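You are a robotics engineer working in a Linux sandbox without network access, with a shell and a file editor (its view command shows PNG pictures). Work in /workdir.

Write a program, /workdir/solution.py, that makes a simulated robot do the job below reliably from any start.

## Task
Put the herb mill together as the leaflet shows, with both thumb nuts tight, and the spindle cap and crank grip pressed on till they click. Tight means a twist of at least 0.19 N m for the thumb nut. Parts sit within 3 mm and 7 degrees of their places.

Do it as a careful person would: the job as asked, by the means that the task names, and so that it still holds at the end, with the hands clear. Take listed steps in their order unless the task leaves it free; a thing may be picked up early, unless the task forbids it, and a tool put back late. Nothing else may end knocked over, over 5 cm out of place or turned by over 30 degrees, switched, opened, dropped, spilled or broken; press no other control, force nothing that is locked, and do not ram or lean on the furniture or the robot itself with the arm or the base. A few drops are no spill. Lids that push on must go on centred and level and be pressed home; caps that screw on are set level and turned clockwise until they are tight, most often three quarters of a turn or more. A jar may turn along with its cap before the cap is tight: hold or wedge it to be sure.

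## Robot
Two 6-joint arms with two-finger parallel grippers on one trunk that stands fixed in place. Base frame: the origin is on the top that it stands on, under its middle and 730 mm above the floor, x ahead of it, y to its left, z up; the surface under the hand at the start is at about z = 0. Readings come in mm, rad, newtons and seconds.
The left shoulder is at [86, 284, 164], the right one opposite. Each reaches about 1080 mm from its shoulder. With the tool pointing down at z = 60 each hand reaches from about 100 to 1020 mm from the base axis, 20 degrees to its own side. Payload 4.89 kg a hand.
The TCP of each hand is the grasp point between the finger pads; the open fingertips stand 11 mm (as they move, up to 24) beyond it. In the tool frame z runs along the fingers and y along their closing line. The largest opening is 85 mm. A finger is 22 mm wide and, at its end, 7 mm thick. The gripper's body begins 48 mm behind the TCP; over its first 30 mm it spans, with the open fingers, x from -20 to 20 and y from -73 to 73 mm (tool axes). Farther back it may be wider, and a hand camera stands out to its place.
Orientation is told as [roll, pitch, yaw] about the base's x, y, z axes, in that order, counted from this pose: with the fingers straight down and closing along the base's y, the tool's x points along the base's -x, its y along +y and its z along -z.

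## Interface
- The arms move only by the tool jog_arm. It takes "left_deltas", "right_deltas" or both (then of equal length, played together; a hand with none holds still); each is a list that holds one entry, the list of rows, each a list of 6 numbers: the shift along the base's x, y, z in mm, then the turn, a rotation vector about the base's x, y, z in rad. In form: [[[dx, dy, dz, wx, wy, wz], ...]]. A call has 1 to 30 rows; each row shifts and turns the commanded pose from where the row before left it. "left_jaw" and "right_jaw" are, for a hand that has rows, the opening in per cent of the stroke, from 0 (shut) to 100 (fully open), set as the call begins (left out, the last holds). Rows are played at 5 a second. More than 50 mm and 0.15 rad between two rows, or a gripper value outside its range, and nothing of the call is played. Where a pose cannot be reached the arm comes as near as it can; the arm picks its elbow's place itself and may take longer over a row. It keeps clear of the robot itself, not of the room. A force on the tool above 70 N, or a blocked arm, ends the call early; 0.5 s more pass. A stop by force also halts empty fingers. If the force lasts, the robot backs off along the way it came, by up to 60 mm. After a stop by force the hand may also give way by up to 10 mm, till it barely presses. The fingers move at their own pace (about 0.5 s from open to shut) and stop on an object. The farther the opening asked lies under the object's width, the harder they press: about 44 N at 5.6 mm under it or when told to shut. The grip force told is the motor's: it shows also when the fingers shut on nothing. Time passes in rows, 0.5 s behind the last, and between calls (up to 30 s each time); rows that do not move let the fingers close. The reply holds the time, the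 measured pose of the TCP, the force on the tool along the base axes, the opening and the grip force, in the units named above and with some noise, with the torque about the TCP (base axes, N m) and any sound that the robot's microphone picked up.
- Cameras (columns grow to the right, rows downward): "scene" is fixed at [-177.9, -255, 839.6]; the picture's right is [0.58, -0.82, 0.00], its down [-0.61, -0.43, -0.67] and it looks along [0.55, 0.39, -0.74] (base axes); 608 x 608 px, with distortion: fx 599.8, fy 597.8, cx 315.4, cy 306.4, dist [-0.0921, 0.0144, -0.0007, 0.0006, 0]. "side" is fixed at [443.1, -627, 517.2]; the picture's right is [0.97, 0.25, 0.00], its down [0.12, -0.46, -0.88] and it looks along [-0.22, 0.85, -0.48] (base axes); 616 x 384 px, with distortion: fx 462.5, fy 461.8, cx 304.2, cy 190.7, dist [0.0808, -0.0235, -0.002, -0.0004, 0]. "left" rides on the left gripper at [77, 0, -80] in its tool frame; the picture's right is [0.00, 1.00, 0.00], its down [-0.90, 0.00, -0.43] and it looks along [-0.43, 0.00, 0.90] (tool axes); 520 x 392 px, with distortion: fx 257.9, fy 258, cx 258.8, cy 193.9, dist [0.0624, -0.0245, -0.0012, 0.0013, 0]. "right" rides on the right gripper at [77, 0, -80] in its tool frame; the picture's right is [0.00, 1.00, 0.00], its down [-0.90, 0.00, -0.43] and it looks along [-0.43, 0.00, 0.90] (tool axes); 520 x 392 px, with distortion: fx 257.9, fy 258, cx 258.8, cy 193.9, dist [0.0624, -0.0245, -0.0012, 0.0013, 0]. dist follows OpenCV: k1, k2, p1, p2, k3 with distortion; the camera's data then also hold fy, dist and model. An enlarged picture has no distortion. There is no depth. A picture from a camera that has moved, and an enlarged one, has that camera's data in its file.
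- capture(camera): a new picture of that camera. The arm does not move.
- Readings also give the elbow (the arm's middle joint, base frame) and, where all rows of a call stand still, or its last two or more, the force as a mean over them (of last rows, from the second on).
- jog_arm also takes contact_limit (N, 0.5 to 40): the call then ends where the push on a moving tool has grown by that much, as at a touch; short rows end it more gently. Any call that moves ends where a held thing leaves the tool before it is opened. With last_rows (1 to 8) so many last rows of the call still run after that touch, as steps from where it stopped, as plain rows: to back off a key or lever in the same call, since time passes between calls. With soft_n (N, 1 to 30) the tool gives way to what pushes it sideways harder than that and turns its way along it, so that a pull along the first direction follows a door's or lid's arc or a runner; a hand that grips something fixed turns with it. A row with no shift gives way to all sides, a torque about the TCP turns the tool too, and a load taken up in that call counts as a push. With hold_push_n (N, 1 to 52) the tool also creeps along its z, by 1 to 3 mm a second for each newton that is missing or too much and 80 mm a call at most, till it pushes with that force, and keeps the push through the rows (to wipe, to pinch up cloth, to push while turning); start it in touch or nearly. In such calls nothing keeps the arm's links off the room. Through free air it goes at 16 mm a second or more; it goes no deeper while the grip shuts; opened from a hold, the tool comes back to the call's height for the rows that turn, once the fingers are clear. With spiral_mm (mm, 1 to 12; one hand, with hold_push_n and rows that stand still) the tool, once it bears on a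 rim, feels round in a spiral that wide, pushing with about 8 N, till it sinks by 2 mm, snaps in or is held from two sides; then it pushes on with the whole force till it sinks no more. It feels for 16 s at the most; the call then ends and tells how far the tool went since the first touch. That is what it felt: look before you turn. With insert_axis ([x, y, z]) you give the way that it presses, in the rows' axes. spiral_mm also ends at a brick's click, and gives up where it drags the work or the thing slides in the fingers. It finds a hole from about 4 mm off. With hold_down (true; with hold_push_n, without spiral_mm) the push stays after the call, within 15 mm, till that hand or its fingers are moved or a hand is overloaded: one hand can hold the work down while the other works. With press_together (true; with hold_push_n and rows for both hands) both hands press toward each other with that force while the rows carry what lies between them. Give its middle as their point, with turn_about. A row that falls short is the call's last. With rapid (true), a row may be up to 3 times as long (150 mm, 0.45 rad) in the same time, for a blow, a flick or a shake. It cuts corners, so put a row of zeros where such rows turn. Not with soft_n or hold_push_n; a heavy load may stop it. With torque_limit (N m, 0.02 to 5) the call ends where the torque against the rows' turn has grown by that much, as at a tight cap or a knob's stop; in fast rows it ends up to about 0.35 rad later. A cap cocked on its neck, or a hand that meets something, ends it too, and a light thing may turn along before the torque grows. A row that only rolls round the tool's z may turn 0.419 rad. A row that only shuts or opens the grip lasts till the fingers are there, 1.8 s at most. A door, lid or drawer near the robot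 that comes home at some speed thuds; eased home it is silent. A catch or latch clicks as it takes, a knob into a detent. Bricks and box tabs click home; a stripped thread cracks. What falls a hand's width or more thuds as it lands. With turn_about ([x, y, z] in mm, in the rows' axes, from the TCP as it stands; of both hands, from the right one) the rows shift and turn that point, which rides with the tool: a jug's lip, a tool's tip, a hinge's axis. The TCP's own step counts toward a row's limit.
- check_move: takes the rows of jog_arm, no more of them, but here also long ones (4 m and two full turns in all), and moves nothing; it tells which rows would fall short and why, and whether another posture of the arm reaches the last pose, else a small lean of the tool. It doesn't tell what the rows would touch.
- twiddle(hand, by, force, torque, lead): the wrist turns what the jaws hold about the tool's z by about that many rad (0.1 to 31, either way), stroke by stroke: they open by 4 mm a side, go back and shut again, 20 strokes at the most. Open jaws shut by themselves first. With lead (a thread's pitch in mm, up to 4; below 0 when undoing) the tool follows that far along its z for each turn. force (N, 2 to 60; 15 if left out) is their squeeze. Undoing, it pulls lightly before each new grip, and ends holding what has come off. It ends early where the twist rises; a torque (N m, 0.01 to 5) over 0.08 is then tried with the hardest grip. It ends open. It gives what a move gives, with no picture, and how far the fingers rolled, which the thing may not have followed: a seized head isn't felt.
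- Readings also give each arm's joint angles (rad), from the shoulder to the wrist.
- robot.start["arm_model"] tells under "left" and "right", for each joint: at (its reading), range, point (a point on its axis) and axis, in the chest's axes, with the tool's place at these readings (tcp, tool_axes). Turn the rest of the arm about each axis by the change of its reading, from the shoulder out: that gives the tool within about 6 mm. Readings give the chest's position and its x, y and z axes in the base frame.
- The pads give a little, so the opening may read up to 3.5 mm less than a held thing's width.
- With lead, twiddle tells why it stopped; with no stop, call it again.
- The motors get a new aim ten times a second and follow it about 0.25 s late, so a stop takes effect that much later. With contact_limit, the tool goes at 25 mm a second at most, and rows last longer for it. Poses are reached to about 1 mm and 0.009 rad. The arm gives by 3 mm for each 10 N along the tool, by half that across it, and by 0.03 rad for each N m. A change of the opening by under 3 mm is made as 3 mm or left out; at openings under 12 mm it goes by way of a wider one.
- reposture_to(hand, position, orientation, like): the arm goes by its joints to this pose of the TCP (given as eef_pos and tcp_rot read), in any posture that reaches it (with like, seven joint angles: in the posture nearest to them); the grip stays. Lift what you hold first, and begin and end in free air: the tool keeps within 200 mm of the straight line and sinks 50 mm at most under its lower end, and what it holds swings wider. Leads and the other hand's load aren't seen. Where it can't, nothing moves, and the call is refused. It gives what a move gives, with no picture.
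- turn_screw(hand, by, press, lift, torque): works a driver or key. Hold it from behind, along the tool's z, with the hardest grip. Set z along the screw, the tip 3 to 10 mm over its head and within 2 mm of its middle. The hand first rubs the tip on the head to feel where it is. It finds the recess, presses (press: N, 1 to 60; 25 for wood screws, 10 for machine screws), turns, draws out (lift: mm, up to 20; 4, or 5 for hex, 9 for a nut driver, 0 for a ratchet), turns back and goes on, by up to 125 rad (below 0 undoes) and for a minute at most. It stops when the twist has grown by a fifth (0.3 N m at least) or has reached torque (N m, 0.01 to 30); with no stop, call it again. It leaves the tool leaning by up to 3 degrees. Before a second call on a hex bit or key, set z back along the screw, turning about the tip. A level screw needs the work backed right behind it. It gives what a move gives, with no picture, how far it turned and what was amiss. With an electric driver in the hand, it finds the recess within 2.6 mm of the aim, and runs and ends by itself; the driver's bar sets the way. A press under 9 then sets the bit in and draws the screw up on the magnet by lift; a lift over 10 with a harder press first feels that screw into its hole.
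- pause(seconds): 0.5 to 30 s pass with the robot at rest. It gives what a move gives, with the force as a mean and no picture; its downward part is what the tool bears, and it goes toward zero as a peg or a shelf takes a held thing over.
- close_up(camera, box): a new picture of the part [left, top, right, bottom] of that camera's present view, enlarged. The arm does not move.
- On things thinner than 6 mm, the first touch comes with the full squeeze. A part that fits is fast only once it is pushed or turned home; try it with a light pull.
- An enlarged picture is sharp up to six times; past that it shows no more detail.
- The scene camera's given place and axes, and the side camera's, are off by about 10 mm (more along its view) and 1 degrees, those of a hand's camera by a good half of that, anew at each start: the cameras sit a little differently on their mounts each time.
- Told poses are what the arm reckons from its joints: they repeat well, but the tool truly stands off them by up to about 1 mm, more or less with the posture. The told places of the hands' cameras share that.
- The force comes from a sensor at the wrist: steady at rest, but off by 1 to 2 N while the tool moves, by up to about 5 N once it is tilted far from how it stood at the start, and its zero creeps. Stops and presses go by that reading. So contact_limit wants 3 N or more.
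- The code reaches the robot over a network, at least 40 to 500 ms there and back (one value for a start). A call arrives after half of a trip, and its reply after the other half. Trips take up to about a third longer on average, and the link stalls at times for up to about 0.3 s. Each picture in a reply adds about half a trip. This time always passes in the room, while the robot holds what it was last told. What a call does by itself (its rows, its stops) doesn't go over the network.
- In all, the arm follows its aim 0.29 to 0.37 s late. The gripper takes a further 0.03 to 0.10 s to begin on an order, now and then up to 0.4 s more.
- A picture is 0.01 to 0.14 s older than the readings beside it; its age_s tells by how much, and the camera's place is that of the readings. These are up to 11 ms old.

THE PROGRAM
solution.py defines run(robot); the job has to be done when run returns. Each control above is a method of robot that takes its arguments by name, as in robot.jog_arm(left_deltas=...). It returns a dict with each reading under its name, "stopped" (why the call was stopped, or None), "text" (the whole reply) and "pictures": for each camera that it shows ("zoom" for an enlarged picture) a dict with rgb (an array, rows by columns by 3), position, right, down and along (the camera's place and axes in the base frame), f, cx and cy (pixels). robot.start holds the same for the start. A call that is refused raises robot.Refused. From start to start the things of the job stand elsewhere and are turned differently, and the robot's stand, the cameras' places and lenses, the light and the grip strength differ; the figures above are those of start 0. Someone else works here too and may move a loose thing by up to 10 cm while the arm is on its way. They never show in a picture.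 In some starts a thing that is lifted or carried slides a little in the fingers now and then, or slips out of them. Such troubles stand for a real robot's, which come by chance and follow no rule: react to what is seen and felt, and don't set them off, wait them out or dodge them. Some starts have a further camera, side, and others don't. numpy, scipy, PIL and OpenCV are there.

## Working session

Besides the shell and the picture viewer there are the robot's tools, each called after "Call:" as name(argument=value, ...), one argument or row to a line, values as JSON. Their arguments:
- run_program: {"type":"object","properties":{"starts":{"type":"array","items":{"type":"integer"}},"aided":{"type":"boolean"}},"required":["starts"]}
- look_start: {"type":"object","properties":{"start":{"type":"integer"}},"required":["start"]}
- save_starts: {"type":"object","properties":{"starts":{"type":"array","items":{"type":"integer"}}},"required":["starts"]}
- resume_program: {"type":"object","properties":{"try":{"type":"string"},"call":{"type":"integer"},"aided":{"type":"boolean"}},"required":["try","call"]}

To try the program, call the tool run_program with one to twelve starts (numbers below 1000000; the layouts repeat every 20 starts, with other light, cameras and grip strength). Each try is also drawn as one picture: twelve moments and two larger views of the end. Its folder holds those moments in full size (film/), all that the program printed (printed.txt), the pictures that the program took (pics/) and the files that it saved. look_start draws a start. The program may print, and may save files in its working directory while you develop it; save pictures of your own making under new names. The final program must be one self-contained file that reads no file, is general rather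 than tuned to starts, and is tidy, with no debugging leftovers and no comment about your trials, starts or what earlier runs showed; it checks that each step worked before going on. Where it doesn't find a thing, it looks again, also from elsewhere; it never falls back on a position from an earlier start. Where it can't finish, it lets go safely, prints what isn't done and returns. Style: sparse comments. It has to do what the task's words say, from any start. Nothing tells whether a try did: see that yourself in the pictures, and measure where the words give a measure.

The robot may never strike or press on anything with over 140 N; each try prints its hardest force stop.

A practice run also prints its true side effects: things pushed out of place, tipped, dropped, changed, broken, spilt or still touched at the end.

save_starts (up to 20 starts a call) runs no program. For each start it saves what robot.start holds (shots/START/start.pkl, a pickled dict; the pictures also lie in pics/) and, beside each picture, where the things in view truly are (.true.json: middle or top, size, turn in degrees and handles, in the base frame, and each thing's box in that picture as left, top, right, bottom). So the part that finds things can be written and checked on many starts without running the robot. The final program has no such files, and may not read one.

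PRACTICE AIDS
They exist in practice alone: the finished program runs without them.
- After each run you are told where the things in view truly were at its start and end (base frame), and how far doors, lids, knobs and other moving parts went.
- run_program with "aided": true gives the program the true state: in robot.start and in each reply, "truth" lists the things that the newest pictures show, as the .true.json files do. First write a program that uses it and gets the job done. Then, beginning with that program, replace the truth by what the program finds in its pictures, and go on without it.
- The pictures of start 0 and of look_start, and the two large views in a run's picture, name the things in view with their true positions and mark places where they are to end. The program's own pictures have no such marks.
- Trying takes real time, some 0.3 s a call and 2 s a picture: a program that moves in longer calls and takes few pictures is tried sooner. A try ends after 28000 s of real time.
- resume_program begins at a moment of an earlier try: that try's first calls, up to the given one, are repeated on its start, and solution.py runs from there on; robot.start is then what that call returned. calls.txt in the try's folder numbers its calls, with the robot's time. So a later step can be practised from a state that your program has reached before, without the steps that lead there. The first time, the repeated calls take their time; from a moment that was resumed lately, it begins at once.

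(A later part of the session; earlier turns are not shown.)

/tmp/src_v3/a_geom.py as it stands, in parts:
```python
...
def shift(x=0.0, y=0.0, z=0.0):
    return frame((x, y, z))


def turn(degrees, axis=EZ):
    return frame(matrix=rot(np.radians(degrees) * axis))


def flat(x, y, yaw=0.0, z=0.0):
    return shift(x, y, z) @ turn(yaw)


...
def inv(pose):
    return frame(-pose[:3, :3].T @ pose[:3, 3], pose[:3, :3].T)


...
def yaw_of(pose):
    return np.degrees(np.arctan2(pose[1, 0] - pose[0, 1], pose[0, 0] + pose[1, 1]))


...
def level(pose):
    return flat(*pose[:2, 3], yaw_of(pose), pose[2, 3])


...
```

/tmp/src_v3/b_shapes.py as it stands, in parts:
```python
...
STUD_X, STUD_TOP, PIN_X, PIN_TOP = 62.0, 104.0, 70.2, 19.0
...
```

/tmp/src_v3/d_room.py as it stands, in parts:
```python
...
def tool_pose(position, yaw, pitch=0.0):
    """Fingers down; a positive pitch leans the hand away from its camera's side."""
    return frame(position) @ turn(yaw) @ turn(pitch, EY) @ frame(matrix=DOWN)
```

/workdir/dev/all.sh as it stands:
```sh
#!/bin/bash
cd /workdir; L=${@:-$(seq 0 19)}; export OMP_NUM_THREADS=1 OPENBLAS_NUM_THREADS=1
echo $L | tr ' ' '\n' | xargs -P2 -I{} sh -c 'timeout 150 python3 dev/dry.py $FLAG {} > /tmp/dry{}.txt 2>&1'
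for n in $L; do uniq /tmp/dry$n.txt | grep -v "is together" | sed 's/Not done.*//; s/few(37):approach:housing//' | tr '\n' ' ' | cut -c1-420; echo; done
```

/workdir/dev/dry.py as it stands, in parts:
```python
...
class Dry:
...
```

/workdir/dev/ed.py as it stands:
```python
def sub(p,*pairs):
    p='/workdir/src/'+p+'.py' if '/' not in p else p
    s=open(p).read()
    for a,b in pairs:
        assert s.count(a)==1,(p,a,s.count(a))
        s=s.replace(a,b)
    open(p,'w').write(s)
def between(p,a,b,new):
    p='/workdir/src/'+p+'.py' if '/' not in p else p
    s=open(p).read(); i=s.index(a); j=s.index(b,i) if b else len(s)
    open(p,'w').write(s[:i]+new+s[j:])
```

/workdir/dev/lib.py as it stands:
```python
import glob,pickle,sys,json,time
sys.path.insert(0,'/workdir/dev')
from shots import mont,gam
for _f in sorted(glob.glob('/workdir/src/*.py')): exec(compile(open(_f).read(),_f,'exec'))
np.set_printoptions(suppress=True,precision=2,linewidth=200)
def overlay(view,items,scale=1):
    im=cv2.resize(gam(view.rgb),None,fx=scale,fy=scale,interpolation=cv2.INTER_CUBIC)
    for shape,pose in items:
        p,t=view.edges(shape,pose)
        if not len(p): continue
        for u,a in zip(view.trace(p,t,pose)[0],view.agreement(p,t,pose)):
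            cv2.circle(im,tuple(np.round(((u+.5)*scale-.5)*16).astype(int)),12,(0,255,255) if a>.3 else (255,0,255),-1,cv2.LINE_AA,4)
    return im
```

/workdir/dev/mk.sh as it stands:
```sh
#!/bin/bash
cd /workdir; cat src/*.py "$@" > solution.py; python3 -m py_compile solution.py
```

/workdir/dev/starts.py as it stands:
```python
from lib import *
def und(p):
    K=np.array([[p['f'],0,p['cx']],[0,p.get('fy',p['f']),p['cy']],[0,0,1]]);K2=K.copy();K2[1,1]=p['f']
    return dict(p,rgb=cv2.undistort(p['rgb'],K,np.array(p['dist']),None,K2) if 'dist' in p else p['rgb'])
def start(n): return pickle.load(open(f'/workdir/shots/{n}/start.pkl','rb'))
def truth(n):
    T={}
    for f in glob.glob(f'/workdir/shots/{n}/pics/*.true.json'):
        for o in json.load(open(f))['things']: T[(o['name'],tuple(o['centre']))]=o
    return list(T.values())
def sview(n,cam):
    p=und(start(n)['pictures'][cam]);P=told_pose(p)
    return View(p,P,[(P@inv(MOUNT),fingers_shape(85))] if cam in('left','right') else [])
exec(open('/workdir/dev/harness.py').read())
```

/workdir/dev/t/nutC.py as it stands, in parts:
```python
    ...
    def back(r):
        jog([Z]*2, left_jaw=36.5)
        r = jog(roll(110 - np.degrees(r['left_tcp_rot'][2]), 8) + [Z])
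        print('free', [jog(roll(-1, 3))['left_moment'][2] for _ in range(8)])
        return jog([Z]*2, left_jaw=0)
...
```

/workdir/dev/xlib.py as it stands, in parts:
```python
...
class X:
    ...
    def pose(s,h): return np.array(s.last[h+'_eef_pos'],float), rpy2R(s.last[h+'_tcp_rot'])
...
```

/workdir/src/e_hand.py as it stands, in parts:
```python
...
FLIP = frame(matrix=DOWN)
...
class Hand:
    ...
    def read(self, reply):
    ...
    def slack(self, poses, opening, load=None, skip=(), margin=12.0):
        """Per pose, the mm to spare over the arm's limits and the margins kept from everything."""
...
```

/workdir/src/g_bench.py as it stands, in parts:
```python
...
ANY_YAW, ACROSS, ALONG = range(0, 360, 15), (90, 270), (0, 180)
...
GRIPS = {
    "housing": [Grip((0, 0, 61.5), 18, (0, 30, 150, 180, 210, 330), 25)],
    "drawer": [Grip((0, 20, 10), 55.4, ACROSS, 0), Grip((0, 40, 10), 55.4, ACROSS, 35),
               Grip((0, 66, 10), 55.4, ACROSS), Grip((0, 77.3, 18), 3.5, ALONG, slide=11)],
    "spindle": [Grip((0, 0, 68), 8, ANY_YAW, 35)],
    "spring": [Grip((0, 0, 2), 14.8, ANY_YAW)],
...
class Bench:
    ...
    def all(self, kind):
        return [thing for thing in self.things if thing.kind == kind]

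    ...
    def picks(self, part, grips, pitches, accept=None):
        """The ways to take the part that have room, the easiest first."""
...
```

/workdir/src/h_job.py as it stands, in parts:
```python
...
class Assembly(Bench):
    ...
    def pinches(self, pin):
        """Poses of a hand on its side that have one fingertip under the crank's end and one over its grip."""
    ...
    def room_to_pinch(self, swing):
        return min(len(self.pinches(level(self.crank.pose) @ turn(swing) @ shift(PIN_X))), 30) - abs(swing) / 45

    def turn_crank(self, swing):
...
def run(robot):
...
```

```bash
cd /workdir && cat src/e_hand.py
```

```text
# ---------------------------------------------------------------- moving a hand and looking with it

FLIP = frame(matrix=DOWN)
PICTURE, STROKE, PALM = np.array([520.0, 392.0]), 85.0, 48.0
CRUISE, RISES = 55.0, (0, 14, 30, 55, 80, 110, 145, 190)
STANCES = [(0, 0), (20, 0), (35, 0), (0, 0.25), (20, 0.25), (0, 0.5), (45, -0.25), (55, -0.5)]  # pitch, slant
HUBS = list(product((230, 330, 430), range(-300, 301, 100), (130, 240)))


class Failed(Exception):
    """A step did not work."""


class NoWay(Failed):
    """The arm cannot get there."""


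class Lost(Exception):
    """A thing was looked for everywhere, in vain."""


def told_pose(picture):
    axes = np.c_[picture["right"], picture["down"], picture["along"]]
    return frame(picture["position"], Rotation.from_matrix(axes).as_matrix())


def rows_between(poses):
    return [np.r_[b[:3, 3] - a[:3, 3], rotvec(b @ inv(a))].tolist() for a, b in zip(poses, poses[1:])]


def around(shape, pose, margin):
    """Points that enclose the shape at the pose, with a margin."""
    points = apply(pose, shape.points[::3])
    return (points[:, None] + margin * np.r_[np.eye(3), -np.eye(3)]).reshape(-1, 3)


class Hand:
    def __init__(self, robot, side, room):
        self.robot, self.side, self.room, self.other = robot, side, room, None
        self.arm = Arm(np.add(robot.start["arm_model"][side]["point"][0], robot.start["chest position"]))
        self.lens = robot.start["pictures"][side]
        self.load, self.grasp, self.grip, self.snapped = None, None, None, False
        self.read(robot.start)
        self.aim, self.rests = self.pose, 3
        self.mount = self.nominal_mount = inv(self.pose) @ told_pose(self.lens)

    def read(self, reply):
        self.reply = reply
        self.pose = frame(reply[self.side + "_eef_pos"],
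                          Rotation.from_euler("xyz", reply[self.side + "_tcp_rot"]).as_matrix() @ DOWN)
        self.opening = float(np.clip(reply[self.side + "_gripper_width"], 0, STROKE))
        self.twist = reply[self.side + "_moment"][2]
        self.snapped |= "snap" in reply["text"]
        if self.load:
            self.load.pose = self.pose @ self.grasp

    @property
    def yaw(self):
        return yaw_of(self.aim @ FLIP)

    @property
    def carried(self):
        return (self.load, self.grasp) if self.load else None

    def lose_aim(self):
        self.aim, self.rests = self.pose, 0

    def play(self, poses, opening=None, **options):
        """Runs through the poses, one row each; returns why it stopped early, if it did."""
        if opening is not None:
            options[self.side + "_jaw"] = float(np.clip(100 * opening / STROKE, 0, 100))
        while len(poses):
            stretch, poses = [self.aim, *poses[:30]], list(poses[30:])
            self.read(self.robot.jog_arm(**{self.side + "_deltas": [rows_between(stretch)]}, **options))
            self.aim, stopped = stretch[-1], self.reply["stopped"]
            if stopped and "row's line" in stopped:
                way = unit(self.aim[:3, 3] - stretch[0][:3, 3])
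                self.aim = shift(*way * (way @ (self.pose - self.aim)[:3, 3])) @ self.aim
            elif stopped or "hold_push_n" in options or "out of reach" in self.reply["text"]:
                self.lose_aim()
                poses[:1] = self.line(self.aim, poses[0]) if poses else []
            if self.load and (self.opening < max(self.grip.width - 4.5, 1) or "left the tool" in (stopped or "")):
                part, self.load = self.load, None
                part.known, part.strayed = False, True
                raise Failed(f"the {part.kind} slipped out of the fingers")
            if stopped:
                return stopped
        return None

    def rest(self):
        """In free air the tool scatters about its commanded pose, so the mean of its stops tells that pose."""
        self.rests += 1
        gain = max(1 / self.rests, 0.15)
        self.aim = frame(self.aim[:3, 3] + gain * (self.pose - self.aim)[:3, 3],
                         rot(gain * rotvec(self.pose @ inv(self.aim))) @ self.aim[:3, :3])

    def line(self, start, end, step=35.0):
        """Poses after start up to end, turning the way that the wrist's range allows."""
        first, last = yaw_of(start @ FLIP), yaw_of(end @ FLIP)
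        swing = wrap(last - first)
        swing += 360 * np.round((np.diff(self.arm.solve(np.array([start, end]))[2])[0] - swing) / 360)
        lean, way = rotvec(turn(-last) @ end @ inv(start) @ turn(first)), end[:3, 3] - start[:3, 3]
        count = int(np.ceil(max(norm(way) / step, (np.radians(abs(swing)) + norm(lean)) / 0.14, 1)))
        share = np.arange(1, count + 1)[:, None] / count
        poses = np.tile(np.eye(4), (count, 1, 1))
        poses[:, :3, :3] = rot(np.radians(first + share * swing) * EZ) @ rot(share * lean)
        poses[:, :3, :3] = poses[:, :3, :3] @ (turn(-first) @ start)[:3, :3]
        poses[:, :3, 3] = start[:3, 3] + share * way
        return poses

    def move(self, pose, step=35.0, still=0, opening=None, **options):
        return self.play([*self.line(self.aim, pose, step), *[pose] * still], opening, **options)

    def set_opening(self, opening):
        self.play([self.aim] * 2, opening)

    def let_go(self, extra=12.0):
        self.load = None
        self.set_opening(self.opening + extra)

    def balls(self):
        return np.r_[self.arm.solve(self.pose[None])[0][0], placed(self.pose, hand_balls(self.opening))]

    def slack(self, poses, opening, load=None, skip=(), margin=12.0):
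        """Per pose, the mm to spare over the arm's limits and the margins kept from everything."""
        poses = np.array(poses)
        links, limits, _ = self.arm.solve(poses)
        hand = placed(poses, hand_balls(opening))
        gaps = [limits, 100 * (lowest(hand) + 1), lowest(links[:, 16:]) - 8,
                self.room.thing_gaps(links[:, 4:], skip) - 4]
        if load:
            hand = np.concatenate([hand, placed(poses @ load[1], load[0].shape.balls)], 1)
            skip = (*skip, load[0])
        moving = np.concatenate([links[:, 4:], hand], 1)
        gaps += [self.room.fixed_gaps(moving) - max(margin, 6), gaps_between(moving, self.other.balls()) - 15,
                 gaps_between(hand, links[:, :7]) - 14, gaps_between(hand, links[:, 7:30]) - 5,
                 self.room.thing_gaps(hand, skip) - margin]
        return np.min(gaps, 0)

    def route(self, goal, opening, margin):
        """The easiest free way: straight up, across (by a hub if need be) and straight down; or None."""
        start, load = self.aim, self.carried
        slack = partial(self.slack, opening=opening, load=load, margin=margin)
        floor, room = slack([start, goal], margin=0).clip(None, 0)
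        if room < 0:
            return None
        columns = []
        for end, other in ((start, goal), (goal, start)):
            heights = np.unique([*RISES, max((other - end)[2, 3], 0)])
            column = np.array([raised(end, height) for height in heights])
            reached = np.minimum.accumulate(slack(column, margin=0)) >= floor - 1
            columns.append(list(column[reached & (slack(column) >= floor - 1)]))
        midway = self.line(start, goal)
        hubs = np.array([frame(hub, midway[len(midway) // 2][:3, :3]) for hub in HUBS])
        hubs, checked = list(hubs[slack(hubs) > 15]), {}
        body = np.r_[hand_balls(opening), placed(load[1], load[0].shape.balls)] if load else hand_balls(opening)
        cruise = CRUISE * (norm((goal - start)[:2, 3]) > 100)
        too_low = {id(pose): max(cruise - lowest(placed(pose, body)), 0) for pose in sum(columns, hubs)}

        def effort(way):
            length = norm(np.diff([pose[:3, 3] for pose in way], axis=0)).sum()
            return length + sum(60 + 12 * too_low[id(pose)] for pose in way[1:-1])

        def is_free(a, b, leaving):
            if (id(a), id(b)) not in checked:
                across = np.r_[[a], self.line(a, b)]
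                least = np.minimum(floor - 1 + 2 * np.arange(len(across)), 0) * leaving
                checked[id(a), id(b)] = (np.abs(np.diff(self.arm.solve(across)[2])).max() < 60
                                         and np.all(slack(across) >= least))
            return checked[id(a), id(b)]

        ways = [[start, up, *via, down, goal] for up, down in product(*columns) for via in [(), *zip(hubs)]]
        for way in sorted(ways, key=effort)[:600]:
            if all(is_free(a, b, a is way[1]) for a, b in zip(way[1:-2], way[2:-1])):
                legs = [[*self.line(a, b), b] for a, b in zip(way, way[1:]) if np.abs(a - b).max() > 1e-3]
                return [pose for leg in legs for pose in leg] or [goal]
        return None

    def way_to(self, goal, opening, beyond=()):
        """A route from here that the robot itself also accepts, the poses beyond it included."""
        path = self.route(goal, opening, 12) or self.route(goal, opening, 5)
        if path:
            coarse = [self.aim, *path[::-(1 + len(path) // 27)][::-1], *beyond]
            if "fall short" not in self.robot.check_move(**{self.side + "_deltas": [rows_between(coarse)]})["text"]:
                return path
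        return None

    def follow(self, path, opening=None):
        stopped = self.play([*path, path[-1]], opening)
        if stopped or norm((self.pose - path[-1])[:3, 3]) > 8:
            self.lose_aim()
            raise Failed(f"the {self.side} hand did not get through")
        self.rest()

    def travel(self, poses, opening=None):
        """Travels to the first of the poses that has room about it and a free way to it; returns its index."""
        width, tries = self.opening if opening is None else opening, 0
        for first in range(0, len(poses), 40):
            for index in first + np.flatnonzero(self.slack(poses[first:first + 40], width, self.carried, margin=2) > 0):
                path, tries = self.way_to(poses[index], width), tries + 1
                if path:
                    self.follow(path, opening)
                    return index
                if tries == 40:
                    break
        raise NoWay(f"the {self.side} hand has no free way")

    def settle(self, goal):
        """Comes to a pose in free air as closely as the joints' steps allow."""
        for _ in range(3):
            there = norm((self.pose - goal)[:3, 3]) < 0.65 and norm(rotvec(self.pose @ inv(goal))) < 0.006
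            if there and self.rests > 2:
                break
            self.move(goal, 12.0, still=1)
            self.rest()

    def rise(self, least=0.0):
        """Goes straight up until hand and load are clear of everything on the table."""
        heights = np.arange(least, 160, 8.0)
        poses = np.array([raised(self.aim, height) for height in heights])
        if self.load:
            balls = placed(poses, np.r_[hand_balls(self.opening), placed(self.grasp, self.load.shape.balls)])
        else:
            balls = placed(poses, np.concatenate([hand_balls(width) for width in np.linspace(0, STROKE, 5)]))
        clear = (self.room.thing_gaps(balls, (self.load,)) > 6) & (lowest(balls) > 20)
        if self.move(poses[np.argmax(clear) if clear.any() else -1], 15.0, still=1):
            raise Failed(f"the {self.side} hand is held back")
        self.rest()

    def free_roll(self, way, opening, skip):
        """By how many degrees the hand can roll where it stands, anticlockwise (1) or clockwise (-1)."""
        poses = [self.aim @ turn(-way * angle) for angle in range(10, 350, 10)]
        return 10 * int(np.argmax(self.slack(poses, opening, skip=skip, margin=3) < 0))

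    def zoom(self, box):
        return self.robot.close_up(camera=self.side, box=[float(edge) for edge in box])["pictures"]["zoom"]

    def camera_at(self, position, yaw, pitch=0.0):
        """The tool pose that puts the hand's camera at this position."""
        return tool_pose(position, yaw, pitch) @ shift(*-self.mount[:3, 3])

    def calibrate(self):
        """Finds how the camera truly sits on the hand, from where it sees the open finger pads."""
        self.play([self.aim] * 3, STROKE)
        pads = np.eye(4)
        for box, span in (((0, 0, *PICTURE), 28), ((70, 170, 450, 392), 2)):
            view = View(self.zoom(box), self.nominal_mount)
            pads, quality = locate(pads_shape(85.2), [view], pads, [span] * 3 + [0] * 3, [12, 12, 12, 2, 2, 2])
        self.mount = inv(pads) @ self.nominal_mount
        return quality

    def view(self, box, skip=()):
        """An enlarged view; all known things but the skipped ones may block it."""
        blockers = [(thing.pose, thing.shape) for thing in self.room.things if thing.known and thing not in skip]
        return View(self.zoom(box), self.pose @ self.mount, [(self.pose, fingers_shape(self.opening)), *blockers])

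    def panorama(self):
        """The whole field of view in four enlarged, overlapping views."""
        return [self.view(np.r_[PICTURE * corner, PICTURE * np.add(corner, 0.54)])
                for corner in product((0, 0.46), repeat=2)]

    def pixels(self, pose, points):
        local = apply(inv(pose @ self.mount), points)
        return local[:, :2] / np.maximum(local[:, 2:], 1) * self.lens["f"] + (self.lens["cx"], self.lens["cy"])

    def look(self, points, skip=()):
        """An enlarged view that takes in the points."""
        pixels = self.pixels(self.pose, points)
        half = PICTURE * np.clip((np.ptp(pixels, axis=0) / PICTURE).max(), 1 / 6, 1) / 2
        middle = np.clip((pixels.min(0) + pixels.max(0)) / 2, half, PICTURE - half)
        return self.view(np.r_[middle - half, middle + half], skip)

    def go_and_see(self, points, distance, slant=0.0, yaw=None, insist=1.0):
        """Takes the camera to where it sees the points, as near to the distance, slant and yaw as may be."""
        yaw = self.yaw if yaw is None else yaw
        top = np.r_[(points.min(0) + points.max(0))[:2] / 2, points[:, 2].max()]
        points, poses, efforts = points[::1 + len(points) // 60], [], []
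        for further, (pitch, lean), swing in product((0, 45, 110), STANCES, range(-180, 180, 20)):
            eye = top + (distance + further) * (EZ - (slant + lean) * turn(yaw + swing)[:3, 0])
            pose = self.camera_at(eye, yaw + swing, pitch)
            pixels = self.pixels(pose, points)
            unseen = np.any((pixels < 8) | (pixels > PICTURE - 8), 1)
            unseen |= (pixels[:, 1] > 250) & (np.abs(pixels[:, 0] - 260) > 95)
            efforts.append(further / 60 + 3 * abs(lean) + pitch / 40 + insist * abs(swing) / 150 + 12 * unseen.mean())
            poses.append(pose)
        room = self.slack(poses, self.opening if self.load else STROKE, self.carried, margin=0)
        self.travel(np.array(poses)[np.argsort(efforts - np.minimum(room, 16) / 3)], None if self.load else STROKE)
        self.play([self.aim])
```

```bash
cd /workdir && dev/mk.sh && export OMP_NUM_THREADS=1 && timeout 300 python3 dev/dry.py -p -v 3 2>&1 | tail -40 | cut -c1-200
```

```text
    259 follow<travel<approach<press_on [330.51  55.12 191.06] [ -0.   0. -38.] 20
    260 lower<press_on<fit<run [330.51  55.12 175.26] [ -0.   0. -38.] 20
    261 press_on<fit<run<<module> [330.51  55.12 175.26] [ -0.   0. -38.] 20
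    262 set_opening<let_go<press_on<fit [330.51  55.12 175.26] [ -0.   0. -38.] 32.0
    263 rise<press_on<fit<run [330.51  55.12 205.26] [ -0.   0. -38.] 32.0
    264 follow<travel<go_and_see<is_seated [341.53  47.29 230.8 ] [ -0.   0. -38.] 85.0
    265 go_and_see<is_seated<fit<run [341.53  47.29 230.8 ] [ -0.   0. -38.] 85.0
    266 follow<travel<go_and_see<measure_mill [365.85  28.26 175.28] [ -0.  20. -38.] 85.0
    267 go_and_see<measure_mill<is_seated<fit [365.85  28.26 175.28] [ -0.  20. -38.] 85.0
== take grip
    268 rise<back_off<run<<module> [365.85  28.26 175.28] [ -0.  20. -38.] 85.0
Trying again: there is no way to grip the grip
== take grip
    269 rise<back_off<run<<module> [365.85  28.26 175.28] [ -0.  20. -38.] 85.0
Trying again: there is no way to grip the grip
== take grip
    270 rise<back_off<run<<module> [365.85  28.26 175.28] [ -0.  20. -38.] 85.0
Trying again: there is no way to grip the grip
== take grip
    271 rise<back_off<run<<module> [365.85  28.26 175.28] [ -0.  20. -38.] 85.0
Trying again: there is no way to grip the grip
== take grip
    272 rise<back_off<run<<module> [365.85  28.26 175.28] [ -0.  20. -38.] 85.0
Trying again: there is no way to grip the grip
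== take grip
    273 rise<back_off<run<<module> [365.85  28.26 175.28] [ -0.  20. -38.] 85.0
Trying again: there is no way to grip the grip
== take grip
    274 rise<back_off<run<<module> [365.85  28.26 175.28] [ -0.  20. -38.] 85.0
Trying again: there is no way to grip the grip
== take grip
    275 rise<back_off<run<<module> [365.85  28.26 175.28] [ -0.  20. -38.] 85.0
Trying again: there is no way to grip the grip
== take grip
    276 rise<back_off<run<<module> [365.85  28.26 175.28] [ -0.  20. -38.] 85.0
Trying again: there is no way to grip the grip
Stopped while pointing the crank: there is no way to grip the grip. Not done: pointing the crank
    277 rise<stand_clear<run<<module> [365.85  28.26 175.28] [ -0.  20. -38.] 85.0
    278 follow<travel<stand_clear<run [365.85  28.26 295.28] [ -0.  20. -38.] 85.0
   clock 603 calls 278 cpu 26 site[ 84. 140.   0.] pitch:drawer:35 out:drawer>500,-160 pitch:nut:25 out:nut>200,-70 pitch:cone:55 out:cone>170,-160 pitch:housing:15 TURN-75 TURN-90 PINCH lean90 head80
```

```bash
cd /workdir && cat src/d_room.py
```

```text
# ---------------------------------------------------------------- the room and what the arms must avoid

UPPER_ARM, FOREARM, WRIST_OFFSET, WRIST_LINK, TOOL_LENGTH = 425.0, 392.0, 134.0, 100.0, 242.0


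class Thing:
    def __init__(self, kind, pose, known=True):
        self.kind, self.shape, self.pose = kind, SHAPES[kind], pose
        self.known, self.strayed, self.fitted, self.fast = known, False, False, False

    @property
    def upright(self):
        return tilt_of(self.pose) < 20

    @property
    def middle(self):
        return apply(self.pose, (0, 0, self.shape.height / 2))

    def gaps(self, points):
        blocks = np.array(self.shape.blocks)
        out = np.abs(apply(inv(self.pose), points)[:, None] - blocks[:, :3]) - blocks[:, 3:6]
        aside = norm(np.maximum(out[..., :2], 0)) + np.minimum(out[..., :2].max(-1), 0) - blocks[:, 6]
        both = np.stack([aside, out[..., 2]], -1)
        return (norm(np.maximum(both, 0)) + np.minimum(both.max(-1), 0)).min(1)


def string(start, end, radius, count):
    """Spheres in a row; start and end may be stacks of points."""
    share = np.linspace(0, 1, count)[:, None]
    centres = np.asarray(start, float)[..., None, :] * (1 - share) + np.asarray(end, float)[..., None, :] * share
    return np.concatenate([centres, np.full((*centres.shape[:-1], 1), radius)], -1)


def gaps_between(balls, others):
    apart = np.sum(balls[..., :3] ** 2, -1)[..., None] + np.sum(others[..., :3] ** 2, -1)[..., None, :]
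    apart -= 2 * balls[..., :3] @ others[..., :3].swapaxes(-1, -2)
    return (np.sqrt(np.maximum(apart, 0)) - balls[..., 3:] - others[..., None, :, 3]).min((-1, -2))


def placed(poses, balls):
    centres = balls[:, :3] @ poses[..., :3, :3].swapaxes(-1, -2) + poses[..., None, :3, 3]
    return np.concatenate([centres, np.broadcast_to(balls[:, 3:], (*centres.shape[:-1], 1))], -1)


def lowest(balls):
    return (balls[..., 2] - balls[..., 3]).min(-1)


def hand_balls(opening):
    tip, face = fingertip(opening), opening / 2
    balls = [(0, 0, -100, 41), (0, 0, -130, 42), (79, 0, -88, 23), (52, 0, -104, 20), (-44, 0, -94, 23),
             (-44, 0, -118, 23)]
    for side in (-1, 1):
        for x in (-1, 1):
            balls += [(6 * x, side * (face + 3.3), tip - 5.5, 5), (5 * x, side * (face + 6), tip - 14, 7),
                      (5 * x, side * (face + 6), tip - 27, 8), (11 * x, side * (face + 9), tip - 45, 9),
                      (11 * x, side * (face / 2 + 11), tip / 2 - 61, 9)]
        knuckle, elbow = np.array([0, side * (face + 24), tip - 50]), np.array([0, side * 59, -66 - face / 2])
        balls += [(*knuckle, 11), (*(knuckle + elbow) / 2, 12), (*elbow, 13), (0, side * 30, -82, 20)]
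    return np.array(balls, float)


MOUNTING, POLE = Thing("mount", np.eye(4)), string((-10, 0, 130), (-270, 0, 850), 30, 28)


class Room:
    def __init__(self):
        self.left_wall, self.far_wall, self.leaflet, self.things = None, None, None, []

    def fixed_gaps(self, balls):
        """Distances of spheres from the walls, the leaflet, the neighbouring work and the trunk; least per pose."""
        centres, radii = balls[..., :3], balls[..., 3]
        x, y, z = np.moveaxis(apply(inv(self.leaflet), centres), -1, 0)
        face = np.maximum(z * np.cos(LEAFLET_LEAN) - x * np.sin(LEAFLET_LEAN) - 6, z - LEAFLET_TOP)
        beside = np.abs(y) - LEAFLET_HALF
        neighbour = ((centres - (self.far_wall - 135, self.left_wall - 865, 305)) * (-1, 1, 1)).max(-1)
        gaps = np.min([np.where((face > 0) & (beside > 0), np.hypot(face, beside), np.maximum(face, beside)), neighbour,
                       self.left_wall - centres[..., 1], self.far_wall - centres[..., 0]], 0)
        near = norm(centres - (0, 0, 80)) < 220
        gaps[near] = np.minimum(gaps[near], MOUNTING.gaps(centres[near]))
        return np.minimum((gaps - radii).min(-1), gaps_between(balls, POLE))

    def thing_gaps(self, balls, skip=()):
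        gaps = np.full(balls.shape[:-1], 100.0)
        low = balls[..., 2] - balls[..., 3] < 230
        for thing in self.things:
            near = low & (norm(balls[..., :2] - thing.pose[:2, 3]) < 160 + balls[..., 3])
            if thing.known and thing not in skip and near.any():
                gaps[near] = np.minimum(gaps[near], thing.gaps(balls[near][:, :3]) - balls[near][:, 3])
        return gaps.min(-1)

    @contextmanager
    def supposing(self, things):
        """Plans for a while as if these were the things on the table."""
        actual, self.things = self.things, things
        try:
            yield
        finally:
            self.things = actual


class Arm:
    """Closed-form kinematics; the left arm is worked as the mirror image of the right one."""

    def __init__(self, shoulder):
        self.shoulder = np.array(shoulder, float)
        self.base, self.mirror = self.shoulder[:2], np.array([1, -np.sign(shoulder[1]), 1])

    def solve(self, poses):
        """For a stack of tool poses: link spheres, slack to the limits (mm), and the unwrapped yaw."""
        tool_x, tool_z = poses[:, :3, 0] * self.mirror, poses[:, :3, 2] * self.mirror
        wrist = (poses[:, :3, 3] - self.shoulder) * self.mirror - TOOL_LENGTH * tool_z
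        radius = np.maximum(norm(wrist[:, :2]), WRIST_OFFSET)
        swing = np.arctan2(wrist[:, 1], wrist[:, 0]) - np.arcsin(WRIST_OFFSET / radius)
        out = np.c_[np.cos(swing), np.sin(swing), 0 * swing]
        side = np.cross(EZ, out)
        link = unit(np.cross(tool_z, side))
        knee = wrist - WRIST_LINK * link - WRIST_OFFSET * side
        ahead, span = np.sum(knee * out, 1), norm(knee)
        lean = np.arctan2(ahead, knee[:, 2]) - np.arccos(
            np.clip((UPPER_ARM ** 2 + span ** 2 - FOREARM ** 2) / (2 * UPPER_ARM * span), -1, 1))
        elbow = UPPER_ARM * (np.sin(lean)[:, None] * out + np.cos(lean)[:, None] * EZ)
        roll = np.arctan2(np.sum(np.cross(tool_x, link) * tool_z, 1), -np.sum(tool_x * link, 1))
        origin = 0 * wrist
        links = np.concatenate([
            string(origin - 130 * EZ, origin, 66, 4), string(60 * side, 150 * side, 66, 3),
            string(138 * side + 0.15 * elbow, 138 * side + elbow, 52, 9),
            string(elbow + 150 * side, elbow + 10 * side, 64, 4),
            string(elbow + 7 * side, knee + 7 * side, 44, 10), string(knee - 18 * side, knee + 134 * side, 50, 4),
            string(wrist - 120 * link, wrist, 46, 3), string(wrist - 25 * tool_z, wrist + 75 * tool_z, 48, 3)], 1)
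        slack = np.min([radius - 165, 805 - span, span - 158, 500 * (2.95 - np.abs(roll)), 500 * (lean + 1.5),
                        300 * (norm(np.cross(tool_z, side)) - 0.35), gaps_between(links[:, -6:], links[:, :14])], 0)
        links[..., :3] = links[..., :3] * self.mirror + self.shoulder
        return links, slack, np.degrees(swing - roll) * self.mirror[1]


def tool_pose(position, yaw, pitch=0.0):
    """Fingers down; a positive pitch leans the hand away from its camera's side."""
    return frame(position) @ turn(yaw) @ turn(pitch, EY) @ frame(matrix=DOWN)
```

```bash
cd /workdir && cat > /tmp/dbg3.py <<'EOF'
import sys
sys.argv = ['dry', '-p']
src = open('/workdir/dev/dry.py').read().split("if __name__ == '__main__':")[0]
exec(src)
_tc = Assembly.turn_crank
def tc(self, swing):
    hand, crank, grip = self.hand, self.crank, self.all("grip")[0]
    axis = flat(*crank.pose[:2, 3])
    arc = np.array([axis @ turn(angle) @ inv(axis) for angle in np.linspace(0, swing, 6 + int(abs(swing) / 3))])
    ps = list(self.picks(grip, GRIPS["grip"], (0,)))
    print('swing', swing, 'grip', grip.pose[:3,3], 'npicks', len(ps), 'crank yaw', yaw_of(crank.pose))
    for p in ps[:50]:
        print('  ', round(yaw_of(p.pose @ FLIP)), p.opening, hand.slack(arc @ p.pose, p.opening, skip=(grip, crank), margin=3)[::4].round())
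    if swing > 0: raise SystemExit
    return _tc(self, swing)
Assembly.turn_crank = tc
R = Dry(3); run(R)
EOF
OMP_NUM_THREADS=1 python3 /tmp/dbg3.py 2>&1 | tail -70 | cut -c1-150
```

```text
The nut took a twist of 0.35 N m.
The nut took a twist of 0.35 N m.
swing -90 grip [303.08  -9.5  138.2 ] npicks 44 crank yaw -112.99999999999999
   67 42 [33. 31. 31. 31. 33. 34. 26. 18. 13.]
   52 42 [32. 32. 31. 32. 32. 32. 26. 18. 13.]
   -113 42 [33. 31. 31. 31. 33. 34. 26. 18. 13.]
   82 42 [32. 31. 31. 31. 32. 32. 26. 18. 13.]
   -98 42 [32. 31. 31. 31. 32. 32. 26. 18. 13.]
   37 42 [27. 27. 27. 27. 27. 27. 26. 18. 13.]
   -128 42 [ 32.  32.  31.  32.  32.  32.  26.  18. -10.]
   -83 42 [27. 27. 27. 27. 27. 27. 26. 18. 13.]
   97 42 [27. 27. 27. 27. 27. 27. 26. 18. 13.]
   22 42 [23. 23. 23. 23. 23. 23. 23. 18. 13.]
   -143 42 [ 27.  27.  27.  27.  27.  27.  26. -37. -51.]
   7 42 [21. 21. 21. 21. 21. 21. 21. 18. 13.]
   -8 42 [20. 20. 20. 20. 20. 20. 20. 18. 13.]
   -68 42 [23. 23. 23. 23. 23. 23. 23. 18. 13.]
   67 35 [32. 31. 31. 31. 33. 34. 26. 18. 13.]
   -23 42 [20. 20. 20. 20. 20. 20. 20. 18. 13.]
   52 35 [31. 31. 31. 31. 31. 31. 26. 18. 13.]
   -38 42 [20. 20. 20. 20. 20. 20. 20. 18. 13.]
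   112 42 [23. 23. 23. 23. 23. 23. 23. 18. 13.]
   -53 42 [21. 21. 21. 21. 21. 21. 21. 18. 13.]
   82 35 [31. 31. 31. 31. 31. 31. 26. 18. 13.]
   -113 35 [32. 31. 31. 31. 33. 34. 26. 18. 13.]
   -98 35 [31. 31. 31. 31. 31. 31. 26. 18. 13.]
   37 35 [27. 27. 27. 27. 27. 27. 26. 18. 13.]
   -158 42 [ 23.  23.  23.  23.  23.  23. -66. -24.  13.]
   -128 35 [ 31.  31.  31.  31.  31.  31.  26.  18. -10.]
   157 42 [ 20.   8. -80. -21.  20.  20.  20.  18.  13.]
   172 42 [ 20.  20.  20. -40. -59.  20.  20.  18.  13.]
   22 35 [24. 24. 24. 24. 24. 24. 24. 18. 13.]
   -83 35 [27. 27. 27. 27. 27. 27. 26. 18. 13.]
   97 35 [27. 27. 27. 27. 27. 27. 26. 18. 13.]
   7 35 [22. 22. 22. 22. 22. 22. 22. 18. 13.]
   -173 42 [ 21.  21.  21.  21.  -2. -93.   5.  18.  13.]
   -8 35 [21. 21. 21. 21. 21. 21. 21. 18. 13.]
   -23 35 [22. 22. 22. 22. 22. 22. 22. 18. 13.]
   -38 35 [21. 21. 21. 21. 21. 21. 21. 18. 13.]
   -68 35 [24. 24. 24. 24. 24. 24. 24. 18. 13.]
   -143 35 [ 27.  27.  27.  27.  27.  27.  26. -37. -51.]
   -53 35 [22. 22. 22. 22. 22. 22. 22. 18. 13.]
   112 35 [24. 24. 24. 24. 24. 24. 24. 18. 13.]
   -158 35 [ 24.  24.  24.  24.  24.  24. -66. -24.  13.]
   157 35 [ 22.   8. -80. -21.  22.  22.  22.  18.  13.]
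   172 35 [ 21.  21.  21. -40. -59.  21.  21.  18.  13.]
   -173 35 [ 22.  22.  22.  22.  -2. -93.   5.  18.  13.]
swing 89.99999999999972 grip [265.89  82.55 138.2 ] npicks 0 crank yaw 157.0000000000002
```

```bash
cd /workdir && python3 - <<'EOF'
import sys; sys.path.insert(0,'/workdir/dev')
from ed import *
sub('h_job',('''        return min(len(self.pinches(level(self.crank.pose) @ turn(swing) @ shift(PIN_X))), 30) - abs(swing) / 45
''','''        """Rates the crank's direction after that swing; the hand must also get at the grip there, to turn it back."""
        pin = level(self.crank.pose) @ turn(swing) @ shift(PIN_X)
        above = self.hand.slack([tool_pose((*pin[:2, 3], 220), yaw) for yaw in ANY_YAW], 50)
        return min(len(self.pinches(pin)), 30) * (np.mean(above > 5) > 0.6) - abs(swing) / 45
'''))
EOF
dev/mk.sh; awk 'length>120' src/*.py; FLAG=-p dev/all.sh
```

```text
--- 0 The nut took a twist of 0.35 N m.    clock 626 calls 282 cpu 27 site[-18.  51.   0.] out:ring>260,230 out:nut>350,-70 pitch:cone:25 out:cone>170,170 TURN78 TURN135 PINCH lean90 head40 TURN57 TURN-0 

--- 1 The nut took a twist of 0.35 N m.    clock 610 calls 277 cpu 23 pitch:ring:35 out:ring>260,200 pitch:drawer:15 out:drawer>290,320 pitch:cone:8 out:cone>470,350 pitch:grip:15 out:grip>440,-40 TURN45 PINCH lean90 head0 TURN0 

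--- 2 The nut took a twist of 0.35 N m.    clock 601 calls 285 cpu 25 site[  5. -43.   0.] out:drawer>320,410 out:cone>290,-100 pitch:cap:25 out:cap>170,-10 pitch:spring:25 out:spring>440,350 pitch:housing:8 TURN-45 PINCH lean90 head-50 TURN0 

--- 3 The nut took a twist of 0.35 N m.    clock 605 calls 276 cpu 26 site[ 84. 140.   0.] pitch:drawer:35 out:drawer>500,-160 pitch:nut:25 out:nut>200,-70 pitch:cone:55 out:cone>170,-160 pitch:housing:15 TURN-45 PINCH lean90 head20 TURN0 

--- 4 The nut took a twist of 0.35 N m.    clock 718 calls 321 cpu 41 site[-48.  60.   0.] slow:choose_site::10 out:crank>170,50 pitch:drawer:35 out:drawer>200,-100 pitch:nut:8 out:nut>170,170 pitch:cone:25 out:cone>290,50 out:cap>500,-70 pitch:spring:15 out:spring>170,110 pitch:grip:8 out:grip>290,-40 TURN-75 TURN-90 PINCH lean90 head-80 TURN-13 TURN0 

--- 5 The nut took a twist of 0.35 N m.    clock 541 calls 253 cpu 18 pitch:drawer:35 out:drawer>320,-70 pitch:nut:8 out:nut>230,170 TURN-45 PINCH lean90 head40 TURN0 

--- 6 The nut took a twist of 0.35 N m.    clock 578 calls 256 cpu 19 pitch:ring:15 out:ring>170,170 out:cone>170,80 TURN-45 PINCH lean90 head10 TURN0 

--- 7 The nut took a twist of 0.35 N m.    clock 568 calls 270 cpu 23 pitch:ring:25 out:ring>320,260 pitch:drawer:25 out:drawer>170,80 pitch:cone:45 out:cone>170,-130 pitch:spring:15 out:spring>320,350 TURN45 PINCH lean90 head-20 TURN0 

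--- 8 The nut took a twist of 0.35 N m.    clock 568 calls 270 cpu 21 pitch:ring:15 out:ring>440,290 pitch:drawer:15 out:drawer>260,230 out:nut>260,110 out:cone>230,20 TURN-45 PINCH lean90 head30 TURN0 

--- 9 The nut took a twist of 0.35 N m.    clock 561 calls 262 cpu 22 pitch:ring:25 out:ring>440,350 pitch:drawer:25 out:drawer>230,-40 pitch:spring:15 out:spring>170,80 TURN45 PINCH lean90 head70 TURN0 

--- 10 The nut took a twist of 0.35 N m.    clock 587 calls 266 cpu 22 pitch:drawer:25 out:drawer>470,350 pitch:nut:15 out:nut>290,260 pitch:cone:25 out:cone>200,80 TURN80 TURN163 TURN-180 PINCH lean90 head0 TURN-98 TURN-14 TURN-0 

--- 11 The nut took a twist of 0.35 N m.    clock 684 calls 298 cpu 29 pitch:ring:15 out:ring>380,350 out:crank>200,50 pitch:drawer:15 out:drawer>260,260 out:cap>320,-70 pitch:spring:25 out:spring>170,-100 pitch:grip:25 out:grip>230,-160 TURN-75 TURN-90 PINCH lean90 head10 TURN-13 TURN0 

--- 12 The nut took a twist of 0.35 N m.    clock 547 calls 261 cpu 22 pitch:ring:25 out:ring>320,260 pitch:drawer:35 out:drawer>320,410 pitch:spring:25 out:spring>410,350 TURN-45 PINCH lean90 head30 TURN-0 

--- 13 The nut took a twist of 0.35 N m.    clock 624 calls 287 cpu 31 site[-144.   90.    0.] pitch:ring:35 out:ring>320,200 pitch:drawer:35 out:drawer>440,170 pitch:cone:35 out:cone>290,290 out:spring>290,-130 pitch:housing:25 TURN75 TURN90 PINCH lean90 head60 TURN15 TURN-0 

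--- 14 The nut took a twist of 0.35 N m.    clock 631 calls 278 cpu 31 out:hopper>380,-100 pitch:drawer:35 out:drawer>350,230 pitch:cone:25 out:cone>200,50 pitch:spring:8 out:spring>260,-10 TURN80 TURN163 TURN-180 PINCH lean90 head10 TURN-98 TURN-14 TURN-0 

--- 15 The nut took a twist of 0.35 N m.    clock 539 calls 253 cpu 18 pitch:ring:8 out:ring>260,200 out:spring>350,170 TURN45 PINCH lean90 head30 TURN0 

--- 16 The nut took a twist of 0.35 N m.    clock 579 calls 257 cpu 19 pitch:ring:8 out:ring>290,320 pitch:crank:8 out:crank>290,-70 TURN-45 PINCH lean90 head10 TURN-0 

--- 17 The nut took a twist of 0.35 N m.    clock 603 calls 272 cpu 24 pitch:drawer:8 out:drawer>380,410 pitch:nut:8 out:nut>290,20 pitch:cone:35 out:cone>380,20 pitch:spring:8 out:spring>320,320 TURN-45 PINCH lean90 head10 TURN0 

--- 18 The nut took a twist of 0.35 N m.    clock 662 calls 292 cpu 26 site[ 22. -46.   0.] out:crank>320,50 pitch:drawer:8 out:drawer>320,410 out:nut>380,140 pitch:spring:8 out:spring>470,260 TURN-45 PINCH lean90 head-20 TURN0 

--- 19 The nut took a twist of 0.35 N m.    clock 554 calls 256 cpu 18 site[ 24. -12.   0.] out:spring>350,50 TURN-45 PINCH lean90 head0 TURN0 
```

```bash
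cd /workdir && dev/mk.sh dev/log.py && cp -r src /tmp/src_v4
```

```text
(no output)
```

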